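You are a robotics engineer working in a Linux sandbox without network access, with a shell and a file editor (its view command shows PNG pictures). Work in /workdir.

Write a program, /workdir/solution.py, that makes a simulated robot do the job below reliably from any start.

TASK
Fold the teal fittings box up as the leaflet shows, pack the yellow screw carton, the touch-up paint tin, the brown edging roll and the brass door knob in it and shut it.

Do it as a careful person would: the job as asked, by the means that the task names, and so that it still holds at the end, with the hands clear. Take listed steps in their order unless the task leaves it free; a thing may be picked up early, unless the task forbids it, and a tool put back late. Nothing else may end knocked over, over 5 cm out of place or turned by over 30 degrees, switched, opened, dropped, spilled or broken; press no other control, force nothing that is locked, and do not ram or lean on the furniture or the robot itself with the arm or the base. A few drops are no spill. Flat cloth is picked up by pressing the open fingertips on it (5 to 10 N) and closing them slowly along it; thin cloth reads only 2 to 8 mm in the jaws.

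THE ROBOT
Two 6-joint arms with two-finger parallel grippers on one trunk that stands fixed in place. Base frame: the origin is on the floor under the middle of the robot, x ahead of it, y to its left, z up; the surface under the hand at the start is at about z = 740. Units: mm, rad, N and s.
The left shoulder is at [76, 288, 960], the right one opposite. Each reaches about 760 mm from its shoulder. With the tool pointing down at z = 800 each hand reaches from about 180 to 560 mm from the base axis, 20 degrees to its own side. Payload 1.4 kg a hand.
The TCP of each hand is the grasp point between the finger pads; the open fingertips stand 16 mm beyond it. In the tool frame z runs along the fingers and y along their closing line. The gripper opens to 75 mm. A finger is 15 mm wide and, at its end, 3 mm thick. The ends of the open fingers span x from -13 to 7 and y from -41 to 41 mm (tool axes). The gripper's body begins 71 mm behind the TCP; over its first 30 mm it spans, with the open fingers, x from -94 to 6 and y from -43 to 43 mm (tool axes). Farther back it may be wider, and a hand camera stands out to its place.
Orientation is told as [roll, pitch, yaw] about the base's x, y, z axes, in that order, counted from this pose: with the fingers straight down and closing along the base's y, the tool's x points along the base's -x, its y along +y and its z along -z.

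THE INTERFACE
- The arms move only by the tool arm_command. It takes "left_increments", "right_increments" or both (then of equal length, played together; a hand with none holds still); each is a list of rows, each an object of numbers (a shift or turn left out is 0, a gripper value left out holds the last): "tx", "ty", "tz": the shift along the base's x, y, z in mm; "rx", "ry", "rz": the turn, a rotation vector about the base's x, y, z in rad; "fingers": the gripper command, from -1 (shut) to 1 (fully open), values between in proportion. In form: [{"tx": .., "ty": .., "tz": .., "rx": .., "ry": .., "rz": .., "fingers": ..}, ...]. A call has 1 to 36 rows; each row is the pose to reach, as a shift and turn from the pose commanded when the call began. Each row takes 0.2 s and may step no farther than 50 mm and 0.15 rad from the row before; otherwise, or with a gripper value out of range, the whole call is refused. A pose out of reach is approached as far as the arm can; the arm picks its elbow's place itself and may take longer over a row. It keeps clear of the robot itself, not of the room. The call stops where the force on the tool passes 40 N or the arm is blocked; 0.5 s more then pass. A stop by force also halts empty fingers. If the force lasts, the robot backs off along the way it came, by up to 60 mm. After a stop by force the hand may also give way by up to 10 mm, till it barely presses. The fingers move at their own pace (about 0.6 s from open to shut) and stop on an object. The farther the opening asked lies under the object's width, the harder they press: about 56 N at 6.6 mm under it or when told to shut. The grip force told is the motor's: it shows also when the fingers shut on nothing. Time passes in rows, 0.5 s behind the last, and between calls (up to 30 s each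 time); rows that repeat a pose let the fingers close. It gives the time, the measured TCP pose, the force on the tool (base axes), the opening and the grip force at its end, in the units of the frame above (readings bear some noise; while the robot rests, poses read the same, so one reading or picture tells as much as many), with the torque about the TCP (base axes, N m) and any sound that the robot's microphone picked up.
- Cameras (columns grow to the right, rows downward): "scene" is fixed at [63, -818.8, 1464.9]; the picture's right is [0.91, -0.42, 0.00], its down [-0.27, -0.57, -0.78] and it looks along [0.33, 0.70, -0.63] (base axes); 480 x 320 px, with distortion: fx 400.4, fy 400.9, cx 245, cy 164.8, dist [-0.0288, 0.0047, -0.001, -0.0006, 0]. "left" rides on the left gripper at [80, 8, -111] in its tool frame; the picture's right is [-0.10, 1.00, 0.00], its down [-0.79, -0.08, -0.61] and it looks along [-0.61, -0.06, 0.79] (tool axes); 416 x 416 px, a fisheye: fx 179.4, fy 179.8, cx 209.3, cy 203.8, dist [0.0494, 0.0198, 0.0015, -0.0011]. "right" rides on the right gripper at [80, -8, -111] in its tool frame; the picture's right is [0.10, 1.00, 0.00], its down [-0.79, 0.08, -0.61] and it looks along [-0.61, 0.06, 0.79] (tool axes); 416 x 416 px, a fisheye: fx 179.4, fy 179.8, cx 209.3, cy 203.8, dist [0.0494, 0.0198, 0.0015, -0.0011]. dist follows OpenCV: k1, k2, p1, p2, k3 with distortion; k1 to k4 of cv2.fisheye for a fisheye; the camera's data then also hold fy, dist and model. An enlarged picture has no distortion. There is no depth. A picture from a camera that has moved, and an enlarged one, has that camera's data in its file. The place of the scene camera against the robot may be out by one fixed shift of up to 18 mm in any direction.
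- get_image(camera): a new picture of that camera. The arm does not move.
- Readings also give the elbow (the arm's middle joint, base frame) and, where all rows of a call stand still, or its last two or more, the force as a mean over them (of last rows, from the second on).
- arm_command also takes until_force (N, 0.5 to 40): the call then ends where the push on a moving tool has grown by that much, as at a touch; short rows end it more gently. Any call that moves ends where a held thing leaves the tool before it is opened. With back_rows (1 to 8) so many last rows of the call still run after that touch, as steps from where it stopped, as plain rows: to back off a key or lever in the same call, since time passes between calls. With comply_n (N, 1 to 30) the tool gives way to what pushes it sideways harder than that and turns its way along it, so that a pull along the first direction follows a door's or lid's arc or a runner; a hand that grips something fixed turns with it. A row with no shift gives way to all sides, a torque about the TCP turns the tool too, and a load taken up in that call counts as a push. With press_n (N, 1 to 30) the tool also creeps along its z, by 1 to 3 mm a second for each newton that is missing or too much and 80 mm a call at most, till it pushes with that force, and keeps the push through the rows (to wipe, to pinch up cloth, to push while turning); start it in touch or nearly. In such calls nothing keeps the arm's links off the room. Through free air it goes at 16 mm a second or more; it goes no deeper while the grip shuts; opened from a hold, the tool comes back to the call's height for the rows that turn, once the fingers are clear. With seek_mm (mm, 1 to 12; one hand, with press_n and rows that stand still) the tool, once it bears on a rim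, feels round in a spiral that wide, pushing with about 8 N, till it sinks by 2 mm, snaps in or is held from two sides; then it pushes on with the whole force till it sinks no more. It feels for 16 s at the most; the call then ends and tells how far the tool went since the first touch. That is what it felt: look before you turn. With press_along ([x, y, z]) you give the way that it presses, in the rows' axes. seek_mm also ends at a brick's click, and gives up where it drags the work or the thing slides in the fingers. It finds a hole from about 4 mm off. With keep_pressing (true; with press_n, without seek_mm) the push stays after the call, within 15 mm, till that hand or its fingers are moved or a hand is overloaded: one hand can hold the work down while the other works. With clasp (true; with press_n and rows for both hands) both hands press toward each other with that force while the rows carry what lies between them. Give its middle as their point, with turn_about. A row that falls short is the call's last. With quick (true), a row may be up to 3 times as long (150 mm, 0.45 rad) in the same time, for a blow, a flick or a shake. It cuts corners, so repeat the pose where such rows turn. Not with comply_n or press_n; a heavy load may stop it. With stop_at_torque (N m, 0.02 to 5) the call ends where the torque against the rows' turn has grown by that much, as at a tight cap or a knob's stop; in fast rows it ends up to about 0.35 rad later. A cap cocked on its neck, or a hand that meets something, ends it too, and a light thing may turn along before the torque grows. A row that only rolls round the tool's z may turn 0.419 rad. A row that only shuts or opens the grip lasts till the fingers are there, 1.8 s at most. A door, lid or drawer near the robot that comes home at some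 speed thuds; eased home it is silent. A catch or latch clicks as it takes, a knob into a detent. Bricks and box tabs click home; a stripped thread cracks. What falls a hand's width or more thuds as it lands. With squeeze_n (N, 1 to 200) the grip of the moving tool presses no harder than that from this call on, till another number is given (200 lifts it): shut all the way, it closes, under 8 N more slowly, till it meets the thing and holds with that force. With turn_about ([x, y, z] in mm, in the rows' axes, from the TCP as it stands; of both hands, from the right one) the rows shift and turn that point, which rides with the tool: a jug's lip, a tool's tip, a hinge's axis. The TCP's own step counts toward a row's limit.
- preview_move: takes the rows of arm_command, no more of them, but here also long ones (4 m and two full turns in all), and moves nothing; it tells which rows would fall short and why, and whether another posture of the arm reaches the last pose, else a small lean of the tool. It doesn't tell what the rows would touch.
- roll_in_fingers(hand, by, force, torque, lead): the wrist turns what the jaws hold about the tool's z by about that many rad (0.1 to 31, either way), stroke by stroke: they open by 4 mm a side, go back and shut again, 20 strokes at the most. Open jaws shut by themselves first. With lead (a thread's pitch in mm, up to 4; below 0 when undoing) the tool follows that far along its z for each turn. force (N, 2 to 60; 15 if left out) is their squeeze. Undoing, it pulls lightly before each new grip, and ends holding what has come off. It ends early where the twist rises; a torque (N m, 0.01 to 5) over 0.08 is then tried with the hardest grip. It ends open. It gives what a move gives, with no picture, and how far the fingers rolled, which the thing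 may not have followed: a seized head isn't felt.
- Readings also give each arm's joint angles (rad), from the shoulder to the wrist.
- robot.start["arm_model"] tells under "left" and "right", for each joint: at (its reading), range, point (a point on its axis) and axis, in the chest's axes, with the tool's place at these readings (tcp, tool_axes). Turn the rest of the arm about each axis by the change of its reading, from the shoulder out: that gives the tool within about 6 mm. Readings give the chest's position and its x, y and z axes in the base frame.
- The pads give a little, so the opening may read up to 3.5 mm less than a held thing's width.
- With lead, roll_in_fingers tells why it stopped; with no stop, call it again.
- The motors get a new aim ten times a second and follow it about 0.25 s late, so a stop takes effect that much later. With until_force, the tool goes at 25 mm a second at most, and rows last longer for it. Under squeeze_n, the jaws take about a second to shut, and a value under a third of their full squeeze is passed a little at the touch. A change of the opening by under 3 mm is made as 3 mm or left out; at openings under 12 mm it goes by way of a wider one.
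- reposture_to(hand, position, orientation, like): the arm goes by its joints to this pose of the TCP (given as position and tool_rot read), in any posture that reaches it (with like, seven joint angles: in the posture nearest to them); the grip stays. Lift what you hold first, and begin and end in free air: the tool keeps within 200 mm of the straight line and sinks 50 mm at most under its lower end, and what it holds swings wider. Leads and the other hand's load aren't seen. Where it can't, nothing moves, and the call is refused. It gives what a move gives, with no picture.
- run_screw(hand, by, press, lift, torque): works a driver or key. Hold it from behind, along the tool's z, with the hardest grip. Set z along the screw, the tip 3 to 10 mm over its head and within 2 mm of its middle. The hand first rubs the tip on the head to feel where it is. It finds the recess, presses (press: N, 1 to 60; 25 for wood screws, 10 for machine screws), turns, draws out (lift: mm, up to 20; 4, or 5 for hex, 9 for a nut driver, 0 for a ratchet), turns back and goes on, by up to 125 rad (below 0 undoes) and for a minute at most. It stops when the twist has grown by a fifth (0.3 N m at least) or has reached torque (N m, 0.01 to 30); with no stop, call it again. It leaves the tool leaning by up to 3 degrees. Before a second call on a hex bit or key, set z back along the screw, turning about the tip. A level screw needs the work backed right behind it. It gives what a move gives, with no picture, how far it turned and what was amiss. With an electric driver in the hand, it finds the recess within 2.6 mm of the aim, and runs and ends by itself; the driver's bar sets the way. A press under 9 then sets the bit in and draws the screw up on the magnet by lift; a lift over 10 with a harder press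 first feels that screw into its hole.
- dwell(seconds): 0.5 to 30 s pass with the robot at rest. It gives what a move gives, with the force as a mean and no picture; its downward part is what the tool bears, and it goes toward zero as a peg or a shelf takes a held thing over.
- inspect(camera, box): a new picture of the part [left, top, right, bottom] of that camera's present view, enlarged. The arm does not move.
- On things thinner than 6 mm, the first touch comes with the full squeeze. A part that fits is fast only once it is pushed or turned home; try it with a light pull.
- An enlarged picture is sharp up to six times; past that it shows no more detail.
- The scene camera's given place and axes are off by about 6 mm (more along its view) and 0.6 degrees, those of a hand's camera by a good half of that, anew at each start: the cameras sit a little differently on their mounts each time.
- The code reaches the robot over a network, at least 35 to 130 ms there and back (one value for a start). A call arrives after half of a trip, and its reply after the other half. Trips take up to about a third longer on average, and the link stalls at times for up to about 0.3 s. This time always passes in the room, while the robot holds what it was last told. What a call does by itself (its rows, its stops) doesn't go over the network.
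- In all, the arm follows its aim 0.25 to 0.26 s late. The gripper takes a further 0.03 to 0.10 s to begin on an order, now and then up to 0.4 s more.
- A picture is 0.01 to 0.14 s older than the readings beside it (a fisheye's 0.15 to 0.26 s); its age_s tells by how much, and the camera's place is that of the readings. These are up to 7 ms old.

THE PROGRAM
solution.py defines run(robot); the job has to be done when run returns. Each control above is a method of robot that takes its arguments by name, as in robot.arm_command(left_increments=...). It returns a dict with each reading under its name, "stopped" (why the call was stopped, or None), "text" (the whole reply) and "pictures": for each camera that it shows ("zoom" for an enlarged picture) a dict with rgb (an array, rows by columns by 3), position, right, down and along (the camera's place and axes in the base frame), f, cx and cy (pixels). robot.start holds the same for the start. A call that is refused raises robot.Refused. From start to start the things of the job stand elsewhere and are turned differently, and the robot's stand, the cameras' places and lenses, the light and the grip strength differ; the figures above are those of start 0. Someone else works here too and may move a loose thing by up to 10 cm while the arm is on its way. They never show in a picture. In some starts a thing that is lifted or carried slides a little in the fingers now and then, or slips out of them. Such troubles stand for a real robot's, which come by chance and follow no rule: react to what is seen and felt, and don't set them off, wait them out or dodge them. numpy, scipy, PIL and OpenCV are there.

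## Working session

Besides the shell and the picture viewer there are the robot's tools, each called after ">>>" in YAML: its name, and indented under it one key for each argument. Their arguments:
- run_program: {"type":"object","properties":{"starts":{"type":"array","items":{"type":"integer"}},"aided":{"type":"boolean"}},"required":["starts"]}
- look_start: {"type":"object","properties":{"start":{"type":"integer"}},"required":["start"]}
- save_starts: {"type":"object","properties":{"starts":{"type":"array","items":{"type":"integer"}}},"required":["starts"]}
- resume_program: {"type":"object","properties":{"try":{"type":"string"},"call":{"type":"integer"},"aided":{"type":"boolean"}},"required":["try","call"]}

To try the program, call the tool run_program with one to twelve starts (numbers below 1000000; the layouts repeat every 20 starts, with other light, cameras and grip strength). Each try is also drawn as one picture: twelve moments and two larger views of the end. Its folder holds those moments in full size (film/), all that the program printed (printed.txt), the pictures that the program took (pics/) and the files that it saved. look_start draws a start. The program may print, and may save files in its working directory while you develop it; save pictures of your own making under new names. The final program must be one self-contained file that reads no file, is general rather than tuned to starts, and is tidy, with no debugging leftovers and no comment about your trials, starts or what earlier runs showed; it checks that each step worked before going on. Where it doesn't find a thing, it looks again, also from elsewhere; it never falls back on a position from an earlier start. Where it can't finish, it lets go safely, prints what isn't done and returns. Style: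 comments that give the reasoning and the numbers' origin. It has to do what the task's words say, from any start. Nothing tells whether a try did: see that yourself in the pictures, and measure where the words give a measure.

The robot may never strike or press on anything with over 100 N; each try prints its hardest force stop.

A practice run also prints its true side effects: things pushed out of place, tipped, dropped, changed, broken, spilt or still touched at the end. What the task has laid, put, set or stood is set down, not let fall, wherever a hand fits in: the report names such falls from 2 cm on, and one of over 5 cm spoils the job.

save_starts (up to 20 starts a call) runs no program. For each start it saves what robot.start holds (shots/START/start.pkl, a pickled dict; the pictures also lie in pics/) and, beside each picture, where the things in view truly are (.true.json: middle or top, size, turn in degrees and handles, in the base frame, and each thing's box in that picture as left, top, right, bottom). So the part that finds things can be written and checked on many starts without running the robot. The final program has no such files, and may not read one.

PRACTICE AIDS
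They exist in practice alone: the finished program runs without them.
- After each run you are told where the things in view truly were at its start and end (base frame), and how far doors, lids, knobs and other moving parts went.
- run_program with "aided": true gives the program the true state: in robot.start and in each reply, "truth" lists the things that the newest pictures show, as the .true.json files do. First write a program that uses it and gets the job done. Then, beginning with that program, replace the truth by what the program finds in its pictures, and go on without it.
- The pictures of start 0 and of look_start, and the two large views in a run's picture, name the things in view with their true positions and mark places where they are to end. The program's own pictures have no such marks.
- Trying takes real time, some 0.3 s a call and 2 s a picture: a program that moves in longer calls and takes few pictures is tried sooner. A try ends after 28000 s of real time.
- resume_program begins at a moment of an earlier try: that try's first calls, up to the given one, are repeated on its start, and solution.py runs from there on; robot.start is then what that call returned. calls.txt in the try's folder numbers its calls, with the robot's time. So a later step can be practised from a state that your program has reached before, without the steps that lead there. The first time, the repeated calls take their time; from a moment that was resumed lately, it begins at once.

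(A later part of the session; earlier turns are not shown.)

```bash
cd /workdir && wc -l src/*.py dev/devlog.py && cat src/build.sh
```

```text
  107 src/p1_base.py
  207 src/p2_arm.py
  131 src/p3_box.py
  303 src/p4_eyes.py
  173 src/p5_room.py
  217 src/p6_worker.py
  239 src/p7_moves.py
  528 src/p8_job.py
  103 dev/devlog.py
 2008 total
# sh src/build.sh            -> the final program;  sh src/build.sh "override=True" -> with the dev harness
cd /workdir; cat src/p*.py > solution.py; [ $# -gt 0 ] && { cat dev/devlog.py; echo "CFG.update(dict($1))"; } >> solution.py; python3 -m py_compile solution.py
```

```bash
cd /workdir && cat src/p1_base.py src/p2_arm.py
```

```text
"""Fold a mailer box from its flat blank, pack four things in it and shut it.

The arms are soft and read their pose a few degrees wrong, so one Kalman filter
tracks the box, each of its creases and the errors of the arms and cameras from
the card's edges in the pictures.  Every move is written in the box's own frame;
a clearance test picks the hand and the lean for it, or has the box moved first.
Every step is looked at afterwards and done again if it did not take.

Units: mm, N, s and degrees (joints: rad).  Poses are 4 x 4 matrices; a hand's
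pose is that of the point between its fingertips.
"""
import itertools
from collections import namedtuple
from functools import partial

import cv2
import numpy as np
from scipy.ndimage import distance_transform_edt, gaussian_filter1d, map_coordinates
from scipy.spatial.transform import Rotation

TABLE = 740.0
LEFT, RIGHT = 1, -1
SIDE_NAME = {LEFT: 'left', RIGHT: 'right'}


class Trouble(Exception):
    """A step went wrong; back off, look again and have another go."""


class GiveUp(Exception):
    """A step keeps going wrong."""


# ---------------------------------------------------------------- geometry

def rot(axis, degrees):
    """Turn about x, y or z (axis 0, 1, 2); an array of angles gives a stack."""
    angle = np.radians(degrees)
    pose = np.zeros(np.shape(angle) + (4, 4)) + np.eye(4)
    i, j = (axis + 1) % 3, (axis + 2) % 3
    pose[..., i, i] = pose[..., j, j] = np.cos(angle)
    pose[..., j, i] = np.sin(angle)
    pose[..., i, j] = -np.sin(angle)
    return pose


def shift(x, y, z):
    offset = np.stack(np.broadcast_arrays(x, y, z), -1)
    pose = np.zeros(offset.shape[:-1] + (4, 4)) + np.eye(4)
    pose[..., :3, 3] = offset
    return pose


def make_pose(rotation, position):
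    pose = shift(*position)
    pose[:3, :3] = rotation
    return pose


def apply(pose, points):
    """Points (n, 3) through a pose, or through each of a stack of poses."""
    return np.asarray(points, float) @ np.swapaxes(pose[..., :3, :3], -1, -2) + (
        pose[..., None, :3, 3] if np.ndim(points) > 1 else pose[..., :3, 3])


def norm(vectors):
    return np.linalg.norm(vectors, axis=-1)


def unit(vectors):
    return vectors / (norm(vectors)[..., None] + 1e-9)


def difference(start, end):
    """Shift and rotation vector, both in the base's axes, from one pose to another."""
    return end[:3, 3] - start[:3, 3], Rotation.from_matrix(end[:3, :3] @ start[:3, :3].T).as_rotvec()


def blend(start, end, part):
    slide, turn = difference(start, end)
    return make_pose(Rotation.from_rotvec(turn * part).as_matrix() @ start[:3, :3], start[:3, 3] + slide * part)


def sweep(start, end, step):
    return np.linspace(start, end, int(abs(end - start) / step) + 2)


def sind(degrees):
    return np.sin(np.radians(degrees))


def cosd(degrees):
    return np.cos(np.radians(degrees))


DOWN = rot(1, 180)
TIP = shift(0, 0, 16)                       # the fingertips, from the TCP
TCP = np.linalg.inv(TIP)


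def pointing(heading=0, tilt=0, roll=0):
    """Fingers down, their sloped edge facing the heading and the camera behind.

    The tips lean toward the heading by tilt and to its left by roll."""
    return rot(2, heading) @ rot(0, roll) @ rot(1, -np.asarray(tilt)) @ DOWN


# ---------------------------------------------------------------- the arms

# The arm's model (robot.start["arm_model"]) as links and axes, from the foot out.
LINKS = [shift(60, 0, 960), shift(20, 0, 0), shift(0, 0, 264) @ rot(1, -90),
         shift(245, 0, 60) @ rot(1, 90), shift(0, 0, -74), np.eye(4)]
FLANGE = shift(-44, 0, -166.3) @ DOWN @ TIP
AXES = [2, 1, 1, 1, 0, 2]
FOOT = 300
# The joints' ranges; the elbow is also kept from going straight and from folding onto itself.
JOINT_LOW = np.array([-2.58, -1.53, 0.45, -4.67, -1.53, -2.05])
JOINT_HIGH = np.array([2.58, 2.05, 2.88, -1.61, 1.53, 2.05])
# Measured on the arm: how far each joint trails its command through friction (rad),
# how stiff it is (N m / rad), and the rough masses (kg) that sag the links.
FRICTION = np.array([3.8, 16, 9.5, 11.5, 9.5, 8]) / 1000
STIFFNESS = np.array([80, 80, 80, 20, 10, 10])
MASSES = np.array([1.24, 0.85, 0.46, 0.35, 0.7])
NO_PUSH = (0, 0, 0)

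# A way-point: the pose, the opening (None keeps it, 0 grips) and the force to exert.
Way = namedtuple('Way', 'pose gap push', defaults=(None, NO_PUSH))


def chain(side, joints):
    """Fingertip pose, and a point on and the direction of each joint's axis."""
    pose, points, axes = shift(0, FOOT * side, 0), [], []
    for i, (link, axis) in enumerate(zip(LINKS, AXES)):
        pose = pose @ link @ rot(axis, np.degrees(joints[..., i]))
        points.append(pose[..., :3, 3])
        axes.append(pose[..., :3, axis])
    return pose @ FLANGE, np.stack(points, -2), np.stack(axes, -2)


def solve(side, pose):
    """Joint angles for fingertip poses, elbow up; out of reach the elbow passes its limit."""
    wrist = pose @ np.linalg.inv(FLANGE)
    x, y, z = np.moveaxis(wrist[..., :3, 3] - [60, FOOT * side, 960], -1, 0)
    swing = np.arctan2(y, x)
    local = rot(2, -np.degrees(swing)) @ wrist
    pitch = np.arctan2(local[..., 0, 2], local[..., 2, 2])
    roll = np.arcsin(np.clip(-local[..., 1, 2], -1, 1))
    spin = np.arctan2(local[..., 1, 0], local[..., 1, 1])
    x, z = np.hypot(x, y) - 20 + 74 * np.sin(pitch), z + 74 * np.cos(pitch)
    upper, fore, span = 264, np.hypot(245, 60), np.hypot(x, z)
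    cosine = (upper ** 2 + span ** 2 - fore ** 2) / (2 * upper * span)
    shoulder = np.arctan2(x, z) - np.arccos(np.clip(cosine, -1, 1))
    elbow = np.arctan2(x - upper * np.sin(shoulder), z - upper * np.cos(shoulder)) - shoulder + np.arctan2(60, 245)
    too_far = np.maximum(span - upper - fore, 0)
    return np.stack([swing, shoulder, elbow - too_far / 100, pitch - shoulder - elbow, roll, spin], -1)


def sag_torques(side, joints):
    """What the arm's own weight puts on each joint (N m)."""
    tip, points, axes = chain(side, joints)
    centres = np.array([points[1:3].mean(0), points[2:4].mean(0), points[3:5].mean(0), points[4],
                        apply(tip, [-44, 0, -116])])
    return np.array([np.cross(centres[max(j - 1, 0):] - points[j], [0, 0, -9.81]) @ axes[j] @ MASSES[max(j - 1, 0):]
                     for j in range(6)]) / 1000


class Arm:
    """One arm.  Its joints truly stand at their reading plus an error that Eyes estimates."""

    def __init__(self, side):
        self.side, self.name = side, SIDE_NAME[side]
        self.errors = np.zeros(21)          # see error_terms
        self.gap = 75.0
        self.push = np.zeros(3)
        self.sense = np.zeros(6)            # which way each joint last turned, -1 to 1
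        self.bias = np.zeros(6)             # what settling has added to the commands
        self.in_step = False                # whether the commanded pose is known exactly
        self.joints = self.wanted = self.command = self.width = None

    def read(self, reply):
        rotation = Rotation.from_euler('xyz', reply[self.name + '_tool_rot']).as_matrix()
        self.joints = solve(self.side, make_pose(rotation, reply[self.name + '_position']) @ DOWN @ TIP)
        self.width = reply[self.name + '_gripper_width']

    def restart(self):
        """After a stop the robot goes on from about where it stands."""
        self.wanted, self.command = self.joints, chain(self.side, self.joints)[0]
        self.push, self.bias, self.in_step = np.zeros(3), np.zeros(6), False

    def error_terms(self, joints):
        """Joint errors per unit of: 6 offsets, 6 backlashes, 3 flexes and 6 leftovers at this pose."""
        return np.hstack([np.eye(6), np.diag(self.sense), np.diag(sag_torques(self.side, joints))[:, 2:5], np.eye(6)])

    def true_joints(self, joints):
        return joints + self.error_terms(joints) @ self.errors

    def tip(self):
        return chain(self.side, self.true_joints(self.joints))[0]

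    def aim(self):
        return chain(self.side, self.true_joints(self.wanted))[0]

    def lag(self):
        return self.tip()[:3, 3] - self.aim()[:3, 3]

    def steer(self, pose, push):
        """The pose to command so that the fingertips come to this one and exert this force."""
        true = solve(self.side, pose)
        if min((true - JOINT_LOW).min(), (JOINT_HIGH - true).min()) < -0.1:
            raise Trouble(f'the {self.name} hand cannot reach there')
        joints = true - self.error_terms(true) @ self.errors
        self.sense = np.clip(self.sense + (joints - self.wanted) / 0.0015, -1, 1)
        self.wanted = joints
        tip, points, axes = chain(self.side, joints)
        torque = np.cross(axes, tip[:3, 3] - points) @ push / 1000
        command = joints + FRICTION * self.sense + self.bias + torque / STIFFNESS
        return chain(self.side, np.clip(command, JOINT_LOW, JOINT_HIGH))[0]


class Motion:
    """Turns way-points into the robot's rows."""

    def __init__(self, robot):
        self.robot = robot
        self.arms = {side: Arm(side) for side in (LEFT, RIGHT)}
        self.clicks = 0
        self.note(robot.start)
        for arm in self.arms.values():
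            arm.restart()
            arm.gap = arm.width

    def note(self, reply):
        for arm in self.arms.values():
            arm.read(reply)
        self.clicks += reply['text'].count('click')

    def call(self, name, **arguments):
        try:
            reply = getattr(self.robot, name)(**arguments)
        except self.robot.Refused as refusal:
            raise Trouble(f'{name} was refused: {refusal}') from None
        if 'left_position' in reply:
            self.note(reply)
        return reply

    def get_in_step(self, arm):
        """Rows count from the commanded pose, which only reposture_to sets outright."""
        tcp = chain(arm.side, arm.wanted)[0] @ TCP @ DOWN
        self.call('reposture_to', hand=arm.name, position=tcp[:3, 3].tolist(),
                  orientation=Rotation.from_matrix(tcp[:3, :3]).as_euler('xyz').tolist())
        arm.command, arm.in_step = chain(arm.side, arm.wanted)[0], True

    def move(self, plan, step=25, turn=6, hold=0, squeeze=None):
        """Run the way-points of one or both arms, in rows of at most step mm, turn degrees and 4 N."""
        plan = {arm: [ways] if isinstance(ways, Way) else ways for arm, ways in plan.items()}
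        last = {arm: arm.aim() for arm in plan}
        rows = []
        for i in range(max(map(len, plan.values()))):
            goals = {arm: ways[min(i, len(ways) - 1)] for arm, ways in plan.items()}
            count = 1
            for arm, way in goals.items():
                slide, twist = difference(last[arm], way.pose)
                count = max(count, norm(slide) / step, np.degrees(norm(twist)) / turn, norm(way.push - arm.push) / 4)
            count = int(np.ceil(count - 1e-6))
            for left in range(count, 0, -1):
                row = {}
                for arm, way in goals.items():
                    last[arm] = blend(last[arm], way.pose, 1 / left)
                    arm.push = arm.push + (way.push - arm.push) / left
                    if way.gap is not None:
                        arm.gap = way.gap and arm.gap + (way.gap - arm.gap) / left
                    row[arm] = arm.steer(last[arm], arm.push), None if way.gap is None else arm.gap
                rows.append(row)
        self.send(rows + rows[-1:] * hold, squeeze)

    def send(self, rows, squeeze=None):
        # Friction and force terms lengthen some rows; split those that near the robot's limits.
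        queue, last = [], {arm: arm.command for arm in rows[0]}
        for row in rows:
            steps = [difference(last[arm] @ TCP, pose @ TCP) for arm, (pose, _) in row.items()]
            count = 1 + int(max(max(norm(slide) / 46, norm(twist) / 0.14) for slide, twist in steps))
            queue += [{arm: (blend(last[arm], pose, (k + 1) / count), gap) for arm, (pose, gap) in row.items()}
                      for k in range(count)]
            last = {arm: pose for arm, (pose, _) in row.items()}
        for first in range(0, len(queue), 36):
            arguments = {} if squeeze is None else {'squeeze_n': squeeze}
            for arm in last:
                increments = arguments[arm.name + '_increments'] = []
                for row in queue[first:first + 36]:
                    pose, gap = row[arm]
                    values = np.concatenate(difference(arm.command @ TCP, pose @ TCP)).tolist()
                    increments.append(dict(zip(('tx', 'ty', 'tz', 'rx', 'ry', 'rz'), values)))
                    if gap is not None:
                        increments[-1]['fingers'] = float(np.clip(gap / 37.5 - 1, -1, 1))
                arm.command = pose
            reply = self.call('arm_command', **arguments)
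            if reply['stopped'] or 'out of reach' in reply['text']:
                for arm in last:
                    arm.restart()
                raise Trouble(reply['stopped'] or 'a pose was out of reach')

    def settle(self, arm, within=1.2):
        """Creep up on the aim by what the readings say is missing."""
        for _ in range(3):
            if norm(arm.lag()) < within:
                return
            missing = arm.wanted - arm.joints
            missing[abs(missing) < 0.001] = 0
            sense = np.where(missing, np.sign(missing), arm.sense)
            command = solve(arm.side, arm.command) + missing + 0.85 * FRICTION * (sense - arm.sense)
            arm.sense, arm.bias = sense, np.clip(command - arm.wanted - FRICTION * sense, -0.02, 0.02)
            self.send([{arm: (chain(arm.side, command)[0], None)}])
```

```bash
cd /workdir && cat src/p3_box.py src/p4_eyes.py
```

```text
# ---------------------------------------------------------------- the box

CARD = 3.0
WALL_TOP = 51.1                             # height of the folded walls

# The flat blank as measured: u runs from the middle of the base toward the lid, v to the left.
# A panel hangs on its parent by a crease through a point, and points away from it in a direction.
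Panel = namedtuple('Panel', 'parent hinge length outline')


def make_panel(parent, crease, direction, length, outline):
    hinge = shift(*crease, CARD / 2) @ rot(2, direction - 90)   # x along the crease, y outward
    return Panel(parent, hinge, length, np.array(outline, float))


def both_halves(half):
    return half + [(u, -v) for u, v in reversed(half)]


PANELS = {
    'base': make_panel(None, (0, 0), 0, 0, both_halves([(-76.5, 96.5), (76.5, 96.5)])),
    'front wall': make_panel('base', (-76.5, 0), 180, 48.1, both_halves([(-124.6, 98), (-76.5, 98)])),
    'wall top': make_panel('front wall', (-124.6, 0), 180, 6.6, both_halves([(-131.2, 95), (-124.6, 95)])),
    'inner wall': make_panel('wall top', (-131.2, 0), 180, 47.5, both_halves(
        [(-178.7, 37), (-181.3, 38), (-181.3, 70), (-178.7, 71), (-178.7, 91.2), (-131.2, 93.5)])),
    'back wall': make_panel('base', (76.5, 0), 0, 48.1, both_halves([(76.5, 98), (124.6, 98)])),
    'lid': make_panel('back wall', (124.6, 0), 0, 143.4, both_halves([(124.6, 92), (268, 92)])),
    'flap': make_panel('lid', (268, 0), 0, 38, both_halves([(268, 88), (306, 76)])),
}
for _side, _name in SIDE_NAME.items():
    for _part, _parent, _crease, _direction, _length, _outline in (
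            ('side', 'base', (0, 96.5), 90, 48, [(-73.2, 96.5), (-73.2, 144.6), (73.2, 144.6), (73.2, 96.5)]),
            ('front ear', _name + ' side', (-73.2, 122), 180, 60,
             [(-73.2, 99.5), (-133.9, 99.5), (-133.9, 133), (-116, 142.8), (-73.2, 142.8)]),
            ('back ear', _name + ' side', (73.2, 122), 0, 54,
             [(73.2, 99.5), (127.2, 100), (127.2, 132.5), (108, 142.8), (73.2, 142.8)]),
            ('wing', 'lid', (205, 92), 90, 40,
             [(130, 92), (132.3, 99.5), (140.4, 111.5), (155.3, 123.4), (173, 131.7), (244, 132.3), (259.5, 92)])):
        PANELS[f'{_name} {_part}'] = make_panel(_parent, (_crease[0], _crease[1] * _side), _direction * _side,
                                                _length, np.array(_outline) * [1, _side])
PARTS = list(PANELS)
CREASES = PARTS[1:]


def lineage(part):
    """The part and the panels that it hangs on, down to the base."""
    return [part] + lineage(PANELS[part].parent) if part else []


def moved_by(creases):
    return [part for part in PARTS if set(creases) & set(lineage(part))]


def sample_blank():
    """A map of the panels at 1 mm, and points along their edges: place, outward normal, panel, cut or crease."""
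    labels = np.full((320, 520), -1, np.int16)
    for i, panel in enumerate(PANELS.values()):
        cv2.fillPoly(labels, [np.round((panel.outline + MAP_ORIGIN) * 8).astype(np.int32)], i, shift=3)
    places, normals, owners, cut = [], [], [], []
    for i, (part, panel) in enumerate(PANELS.items()):
        hinges = [p.hinge for name, p in PANELS.items() if p.parent and part in (name, p.parent)]
        for a, b in zip(panel.outline, np.roll(panel.outline, -1, 0)):
            length = norm(b - a)
            normal = unit(b - a) @ [[0, 1], [-1, 0]]
            if cv2.pointPolygonTest(panel.outline.astype(np.float32), ((a + b) / 2 + normal / 2).tolist(), False) > 0:
                normal = -normal
            folded = any(abs((np.array([a, b]) - h[:2, 3]) @ h[:2, 1]).max() < 0.1 for h in hinges)
            for along in sweep(3, length - 3, 8) if length > 9 else ():
                places.append([*(a + (b - a) * along / length), CARD / 2])
                normals.append([*normal, 0])
                owners.append(i)
                cut.append(not folded)
    return labels, np.array(places), np.array(normals), np.array(owners), np.array(cut)


MAP_ORIGIN = np.array([200, 160])
LABELS, EDGE_PLACE, EDGE_NORMAL, EDGE_OWNER, EDGE_CUT = sample_blank()
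# CARRIES[i, j]: crease j moves panel i.
CARRIES = np.array([[crease in lineage(part) for crease in CREASES] for part in PARTS])


def panel_frame(part, angles):
    """Takes a panel's points on the flat blank to their place in the box's frame."""
    panel = PANELS[part]
    if not panel.parent:
        return np.eye(4)
    return panel_frame(panel.parent, angles) @ panel.hinge @ rot(0, angles[part]) @ np.linalg.inv(panel.hinge)


def crease_frame(part, angles):
    """On the part's crease: x along it, y where the part would lie flat, z its parent's inner face."""
    return panel_frame(PANELS[part].parent, angles) @ PANELS[part].hinge


def table_pose(x, y, yaw):
    return shift(x, y, TABLE) @ rot(2, yaw)


class Shape:
    """The box at one place (x, y, yaw) with its creases at given angles."""

    def __init__(self, place, angles):
        self.place, self.angles = np.array(place), dict(angles)
        self.pose = table_pose(*place)
        self.frames = np.array([self.pose @ panel_frame(part, self.angles) for part in PARTS])

    def edges(self):
        frames = self.frames[EDGE_OWNER]
        return np.einsum('nij,nj->ni', frames[:, :3, :3], EDGE_PLACE) + frames[:, :3, 3]

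    def points(self, without=()):
        """Points all over the card, for clearance tests."""
        rows, columns = np.nonzero(LABELS[::16, ::16] >= 0)
        owners = LABELS[rows * 16, columns * 16]
        flat = np.c_[np.c_[columns, rows] * 16 - MAP_ORIGIN, np.full(len(rows), CARD / 2), np.ones(len(rows))]
        points = np.vstack([np.einsum('nij,nj->ni', self.frames[owners], flat)[:, :3], self.edges()])
        return points[~np.isin(np.r_[owners, EDGE_OWNER], [PARTS.index(part) for part in without])]

    def depth(self, eye, rays, parts=PARTS):
        """How many of its own lengths each ray runs before it meets the card (inf if never)."""
        nearest = np.full(len(rays), np.inf)
        for i in map(PARTS.index, parts):
            frame = self.frames[i]
            start, way = (eye - frame[:3, 3]) @ frame[:3, :3], rays @ frame[:3, :3]
            run = (CARD / 2 - start[2]) / np.where(abs(way[:, 2]) > 1e-9, way[:, 2], 1e-9)
            column, row = (np.clip(start[k] + run * way[:, k] + MAP_ORIGIN[k] + 0.5, 0, LABELS.shape[1 - k] - 1)
                           .astype(int) for k in (0, 1))
            nearest = np.where((run > 0) & (LABELS[row, column] == i), np.minimum(nearest, run), nearest)
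        return nearest


# ---------------------------------------------------------------- seeing

# The filter's state: the box's place, its creases, then per arm 21 joint errors and
# the camera's mount (shift, turn), and last the scene camera's mount.
PLACE, ANGLES = slice(0, 3), slice(3, 3 + len(CREASES))
ERRORS = {LEFT: slice(17, 38), RIGHT: slice(38, 59)}
MOUNT = {LEFT: slice(59, 65), RIGHT: slice(65, 71), None: slice(71, 77)}
LEFTOVER = 0.003                            # rad a joint that no model of the arm explains
ARM_GUESS = [0] * 6 + [-0.002, -0.001, -0.001, -0.0015, 0, -0.0005] + [0.002, 0.0075, 0.007] + [0] * 6
ARM_DOUBT = [0.04] * 6 + [0.002] * 6 + [0.002, 0.004, 0.005] + [LEFTOVER] * 6
WOOD = np.array([130, 103, 85])             # the table's colour in neutral light
# Warmth is red against green and blue: the card reads about -0.3, wood 0.14 and the grey robot 0.
TEAL_BELOW, WOOD_ABOVE = -0.17, 0.07
FINGER_CORNER = (5, 39.6, 0)                # of the open fingers, as the hand's camera sees them


def warmth_of(rgb):
    red, rest = rgb[..., 0], rgb[..., 1:].mean(-1)
    return (red - rest) / (red + rest + 30)


def white_balance(picture):
    """Gains that undo a camera's colour cast; most of what is warm in a picture is the table."""
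    rgb = cv2.blur(np.asarray(picture['rgb'], np.float32), (5, 5))
    wood = rgb[(warmth_of(rgb) > 0.06) & (rgb[..., 0] > 70)]
    return (WOOD / np.median(wood, 0) if len(wood) > 1000 else np.ones(3)).astype(np.float32)


class View:
    """A picture, with what is needed to correct its camera's pose."""

    def __init__(self, picture, gains, arm=None):
        self.side = arm and arm.side
        self.rgb = np.asarray(picture['rgb'], np.float32) * gains
        self.teal = self.rgb[..., 1:].mean(-1) - self.rgb[..., 0]
        self.warmth = warmth_of(cv2.GaussianBlur(self.rgb, (0, 0), 0.7))
        self.focal = np.array([picture['f'], picture.get('fy', picture['f'])])
        self.middle = np.array([picture['cx'], picture['cy']]) - 0.5     # pixel 0 has its middle at 0.5
        self.lens = picture['dist'] if picture.get('model') == 'fisheye' else None
        axes = Rotation.from_matrix(np.c_[picture['right'], picture['down'], picture['along']]).as_matrix()
        self.given = self.pose = make_pose(axes, picture['position'])
        if arm:
            self.joints, self.terms = arm.joints, arm.error_terms(arm.joints)
            self.on_tip = np.linalg.inv(chain(arm.side, arm.joints)[0]) @ self.given

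    def correct(self, state):
        mount = state[MOUNT[self.side]]
        pose = self.given
        if self.side:
            tip, self.pivots, self.axes = chain(self.side, self.joints + self.terms @ state[ERRORS[self.side]])
            pose = tip @ self.on_tip
        self.pose = pose @ make_pose(Rotation.from_rotvec(mount[3:]).as_matrix(), mount[:3])
        self.eye = self.pose[:3, 3]

    def bend(self, angle):
        return angle * np.polyval([*self.lens[::-1], 1], angle ** 2)

    def project(self, points, pose=None):
        pose = self.pose if pose is None else pose
        local = (points - pose[:3, 3]) @ pose[:3, :3]
        if self.lens is None:
            scale = 1 / np.maximum(local[..., 2], 1e-3)
        else:
            off_axis = norm(local[..., :2]) + 1e-9
            scale = self.bend(np.minimum(np.arctan2(off_axis, local[..., 2]), 1.6)) / off_axis
        return self.middle + self.focal * local[..., :2] * scale[..., None]

    def sample(self, image, points, pose=None):
        pixels = self.project(points, pose)
        return map_coordinates(image, [pixels[..., 1], pixels[..., 0]], order=1)

    def in_sight(self, points):
        """Within the lens's circle, and not behind the hand's own gripper."""
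        x, y = np.moveaxis((self.project(points) - self.middle) / self.focal, -1, 0)
        return (np.hypot(x, y) < 1.12) & ((y < -0.15) | (abs(x) > 0.75) | ((y < 0.3) & (abs(x) < 0.17)))

    def verdicts(self):
        """Rays through every third pixel that shows card (+1) or wood (-1)."""
        verdict = card_or_wood(self.warmth[::3, ::3])
        rows, columns = np.nonzero(verdict)
        flat = (np.c_[columns, rows] * 3 - self.middle) / self.focal
        if self.lens is not None:
            angles = np.linspace(0, 1.5, 60)
            flat = unit(flat) * np.tan(np.interp(norm(flat), self.bend(angles), angles))[:, None]
        return np.c_[flat, np.ones(len(flat))] @ self.pose[:3, :3].T, verdict[rows, columns]

    def camera_slopes(self, points, across):
        """How far each point seems to move along its direction, per unit of each state that moves the camera."""
        slopes = np.zeros((len(points), MOUNT[None].stop))
        slopes[:, MOUNT[self.side]] = -np.c_[across @ self.pose[:3, :3],
                                             np.cross(points - self.eye, across) @ self.pose[:3, :3]]
        if self.side:
            slopes[:, ERRORS[self.side]] = -turn_slopes(points, across, self.pivots, self.axes) @ self.terms
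        return slopes

    def expect_edges(self, shape):
        """The edges that should show: outlines against the table, and cut edges against more card."""
        frames = shape.frames[EDGE_OWNER, :3, :3]
        outward, face = np.einsum('nij,nj->ni', frames, EDGE_NORMAL), frames[:, :, 2]
        points = shape.edges()
        rays = points - self.eye
        pixel = norm(rays) / self.focal[0]
        across = unit(np.cross(rays, np.cross(outward, face)))
        cut_width = CARD * -(unit(rays) * outward).sum(1) * EDGE_CUT
        margin = across * np.maximum(2.5 * pixel, 3)[:, None]
        in_front, before, behind = (shape.depth(self.eye, rays + k * margin) for k in (0, -1, 1))
        visible = in_front > 1 - 6 / norm(rays)
        outline = visible & (np.isfinite(before) != np.isfinite(behind))
        line = visible & np.isfinite(before + behind) & (cut_width > np.maximum(0.8 * pixel, 1.5))
        across[np.isfinite(behind)] *= -1
        # The tan core of a cut edge shows from 0.4 mm above the card's middle; else the near face bounds the teal.
        points = points - face * (np.sign((rays * face).sum(1)) * np.where(cut_width > 0, 0.4 * outline, CARD / 2))[:, None]
        keep = outline | line
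        return points[keep], across[keep], pixel[keep], line[keep], EDGE_OWNER[keep]

    def find_edges(self, shape, covariance, reach, ignored=()):
        """Slopes, offsets (mm) and their doubts for the edges found within reach (mm) of where they should be."""
        points, across, pixel, line, owner = self.expect_edges(shape)
        slopes = self.camera_slopes(points, across)
        hinges = np.array([shape.frames[PARTS.index(part)] @ PANELS[part].hinge for part in CREASES])
        slopes[:, :2] = across[:, :2]
        slopes[:, 2:3] = np.radians(turn_slopes(points, across, shape.pose[None, :3, 3], shape.pose[None, :3, 2]))
        slopes[:, ANGLES] = np.radians(turn_slopes(points, across, hinges[:, :3, 3], hinges[:, :3, 0])) * CARRIES[owner]
        limit = np.minimum(reach, 3 * np.sqrt(((slopes @ covariance) * slopes).sum(1))) / pixel + 1.5
        steps = np.arange(-np.ceil(limit.max(initial=1)) - 3, np.ceil(limit.max(initial=1)) + 3.1, 0.5)
        tracks = points[:, None] + across[:, None] * (pixel[:, None] * steps)[..., None]
        teal, warmth = self.sample(self.teal, tracks), self.sample(self.warmth, tracks)
        card_before, card_behind = warmth[:, :-12] < TEAL_BELOW, warmth[:, 12:] < TEAL_BELOW
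        outline_score = (teal[:, 4:-8] - teal[:, 8:-4]) * (card_before & (warmth[:, 12:] > WOOD_ABOVE))
        line_score = (np.minimum(warmth[:, 6:-6] - warmth[:, :-12], warmth[:, 6:-6] - warmth[:, 12:]) * 200
                      * (card_before & card_behind))
        score = np.where(line[:, None], line_score, outline_score)
        score = score * (score > 12) * np.clip(1 - (steps[6:-6] / limit[:, None]) ** 4, 0, 1)
        best, index = score.argmax(1), np.arange(len(score))
        window = best[:, None] + np.arange(1, 12)
        fall, rise = teal[index[:, None], window], warmth[index[:, None], window]
        high, low = fall[:, :2].mean(1), fall[:, -2:].mean(1)
        rise = np.maximum(rise - rise[:, [0, -1]].max(1)[:, None], 0) + 1e-6
        fine = np.where(line, rise @ np.arange(-5, 6) / rise.sum(1),
                        np.clip((fall.mean(1) - low) / np.maximum(high - low, 1), 0, 1) * 11 - 5.5) / 2
        found = (score[index, best] > 0) & ~np.isin(owner, [PARTS.index(part) for part in ignored])
        return slopes[found], ((steps[best + 6] + fine) * pixel)[found], np.hypot(0.8 * pixel, 1.0)[found]

    def outline_tally(self, shape):
        """How many points of the outline the picture bears out, and how many it belies."""
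        points, across, pixel, line, _ = self.expect_edges(shape)
        margin = across * (2.5 * pixel + 2)[:, None]
        inside, outside = (card_or_wood(self.sample(self.warmth, (points + k * margin)[~line])) for k in (-1, 1))
        return np.array([(inside - outside == 2).sum(), ((inside < 0) | (outside > 0)).sum()])


def card_or_wood(warmth):
    return (warmth < TEAL_BELOW).astype(np.float32) - (warmth > WOOD_ABOVE)


def turn_slopes(points, across, pivots, axes):
    """How far points move along their directions per rad of turn about each axis."""
    return np.einsum('njk,jk->nj', np.cross(points[:, None] - pivots, across[:, None]), axes)


def ground(xs, ys, height):
    return np.stack(np.broadcast_arrays(xs[None], ys[:, None], TABLE + height), -1)


CELL = 4                                    # mm, of all maps of the table
MAP_X, MAP_Y = np.arange(100, 900, CELL), np.arange(-700, 700, CELL)


Loose = namedtuple('Loose', 'creases choices')


class Eyes:
    """The Kalman filter."""

    def __init__(self, arms):
        self.arms = arms
        self.state = np.array([400, 0, 0] + [0] * len(CREASES) + ARM_GUESS * 2 + [0] * 18, float)
        self.covariance = np.diag(np.square([30, 30, 5] + [0.2] * len(CREASES) + ARM_DOUBT * 2
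                                            + ([3] * 3 + [0.005] * 3) * 2 + [12] * 3 + [0.01] * 3))
        self.publish()

    def publish(self):
        self.box = Shape(self.state[PLACE], zip(CREASES, self.state[ANGLES]))
        for side, arm in self.arms.items():
            arm.errors = self.state[ERRORS[side]].copy()

    def forget(self, index, value, doubt):
        self.covariance[index, :] = self.covariance[:, index] = 0
        self.state[index], self.covariance[index, index] = value, doubt ** 2

    def expect(self, part, angle, doubt):
        self.forget(ANGLES.start + CREASES.index(part), angle, doubt)
        self.publish()

    def expect_place(self, place, doubt):
        for index, value in enumerate(place):
            self.forget(index, value, doubt if index < 2 else doubt / 3)
        self.publish()

    def doubt(self, part):
        index = ANGLES.start + CREASES.index(part)
        return np.sqrt(self.covariance[index, index])

    def admit(self, views):
        """A hand in a new pose has new leftover errors."""
        for view in views:
            if view.side:
                for index in range(ERRORS[view.side].stop - 6, ERRORS[view.side].stop):
                    self.forget(index, 0, LEFTOVER)
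        self.aim(views)

    def aim(self, views):
        self.publish()
        for view in views:
            view.correct(self.state)

    def fit(self, views, reaches=(25, 12, 6, 3), ignored=()):
        """The filter's update, iterated while the search for edges narrows and outliers lose weight."""
        prior, prior_weight = self.state.copy(), np.linalg.inv(self.covariance)
        for reach in reaches:
            slopes, offsets, doubts = map(np.concatenate, zip(
                *[view.find_edges(self.box, self.covariance, reach, ignored) for view in views]))
            step = np.zeros(len(prior))
            for _ in range(6):
                weights = 1 / (1 + ((offsets - slopes @ step) / np.maximum(doubts, reach / 4)) ** 2) / doubts ** 2
                weight = prior_weight + slopes.T @ (slopes * weights[:, None])
                step = np.linalg.solve(weight, slopes.T @ (weights * offsets) - prior_weight @ (self.state - prior))
            self.state += step
            self.aim(views)
        self.covariance = np.linalg.inv(weight)

    def scan(self, views, parts, choices):
        """Of the sets of angles for these creases, take the one whose outline covers most card and least wood."""
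        moving = moved_by(parts)
        choices = np.reshape(choices, (-1, len(parts)))
        shapes = [Shape(self.box.place, {**self.box.angles, **dict(zip(parts, angles))}) for angles in choices]
        # Where the outlines tell nothing, the expected angles win: a degree counts as 3 mm^2.
        scores = -3 * norm(choices - [self.box.angles[part] for part in parts])
        for view in views:
            rays, verdicts = view.verdicts()
            free = np.isinf(self.box.depth(view.eye, rays, [part for part in PARTS if part not in moving]))
            rays, verdicts = rays[free], verdicts[free]
            area = (3 * norm(self.box.pose[:3, 3] - view.eye) / view.focal[0]) ** 2
            scores += [min(area, 25) * verdicts[np.isfinite(shape.depth(view.eye, rays, moving))].sum() for shape in shapes]
        return choices[scores.argmax()]

    def search(self, views, turns):
        """Slide and turn the box's outline over the whole table, as each camera sees it."""
        x, y, yaw = self.box.place
        around = np.arange(-90, 91) * CELL
        patch = ground(x + around, y + around, CARD).reshape(-1, 3)
        scores = np.zeros((len(turns), len(MAP_Y), len(MAP_X)))
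        for view in views:
            seen = card_or_wood(view.sample(view.warmth, ground(MAP_X, MAP_Y, CARD)))
            inside = np.isfinite(self.box.depth(view.eye, patch - view.eye)).reshape(181, 181).astype(np.float32)
            pattern = 2 * inside - cv2.dilate(inside, np.ones((13, 13)))
            for score, turn in zip(scores, turns):
                turned = cv2.warpAffine(pattern, cv2.getRotationMatrix2D((90, 90), -float(turn), 1), (181, 181))
                score += cv2.filter2D(seen, -1, turned, borderType=cv2.BORDER_CONSTANT)
        turn, row, column = np.unravel_index(scores.argmax(), scores.shape)
        return MAP_X[column], MAP_Y[row], yaw + turns[turn]

    def track(self, views, slack, loose=None):
        """Follow the box, which may have slid by some slack (mm); loose creases may be at any of their choices."""
        self.admit(views)
        self.covariance[ANGLES, ANGLES] += np.eye(len(CREASES)) * (slack / 6) ** 2
        if loose:
            self.expect_place(self.box.place, slack)
            self.fit(views, ignored=moved_by(loose.creases))
            for part, angle in zip(loose.creases, self.scan(views, *loose)):
                self.expect(part, angle, 5)
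        self.expect_place(self.box.place, slack)
        self.fit(views)
        return self.agrees(views)

    def agrees(self, views):
        borne_out, belied = sum(view.outline_tally(self.box) for view in views)
        return borne_out >= 15 and belied < 0.12 * borne_out

    def fit_mount(self, views):
        """The open fingertips stand in every picture of a hand and show how its camera really sits."""
        view, offsets = views[0], np.arange(-12, 12, 0.25)
        for sign in (1, -1):
            corner = np.array(FINGER_CORNER) * [1, sign, 1]
            right = unit(np.cross(view.on_tip[:3, 1], corner - view.on_tip[:3, 3]))
            down = unit(np.cross(corner - view.on_tip[:3, 3], right))
            patch = corner + offsets[None, :, None] * right + offsets[:, None, None] * down
            # Only the finger is dark in all the pictures.
            light = np.percentile([v.sample(v.rgb.sum(-1), patch, v.on_tip) for v in views], 70, axis=0)
            dark = light < (np.percentile(light[-30:], 10) + np.median(light[:15])) / 2
            top = np.argmax(dark.sum(1) >= 6)
            if not 0 < top < 80:
                continue
            seen = np.array([offsets[np.nonzero(dark[top:top + 10])[1]].mean(), offsets[top]])
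            across, arm = np.array([right, down]), corner - view.on_tip[:3, 3]
            slopes = np.zeros((2, len(self.state)))
            slopes[:, MOUNT[view.side]] = -np.c_[across @ view.on_tip[:3, :3], np.cross(arm, across) @ view.on_tip[:3, :3]]
            gain = self.covariance @ slopes.T @ np.linalg.inv(slopes @ self.covariance @ slopes.T + 0.4 ** 2 * np.eye(2))
            self.state += gain @ (seen - slopes @ self.state)
            self.covariance -= gain @ slopes @ self.covariance
        self.publish()
```

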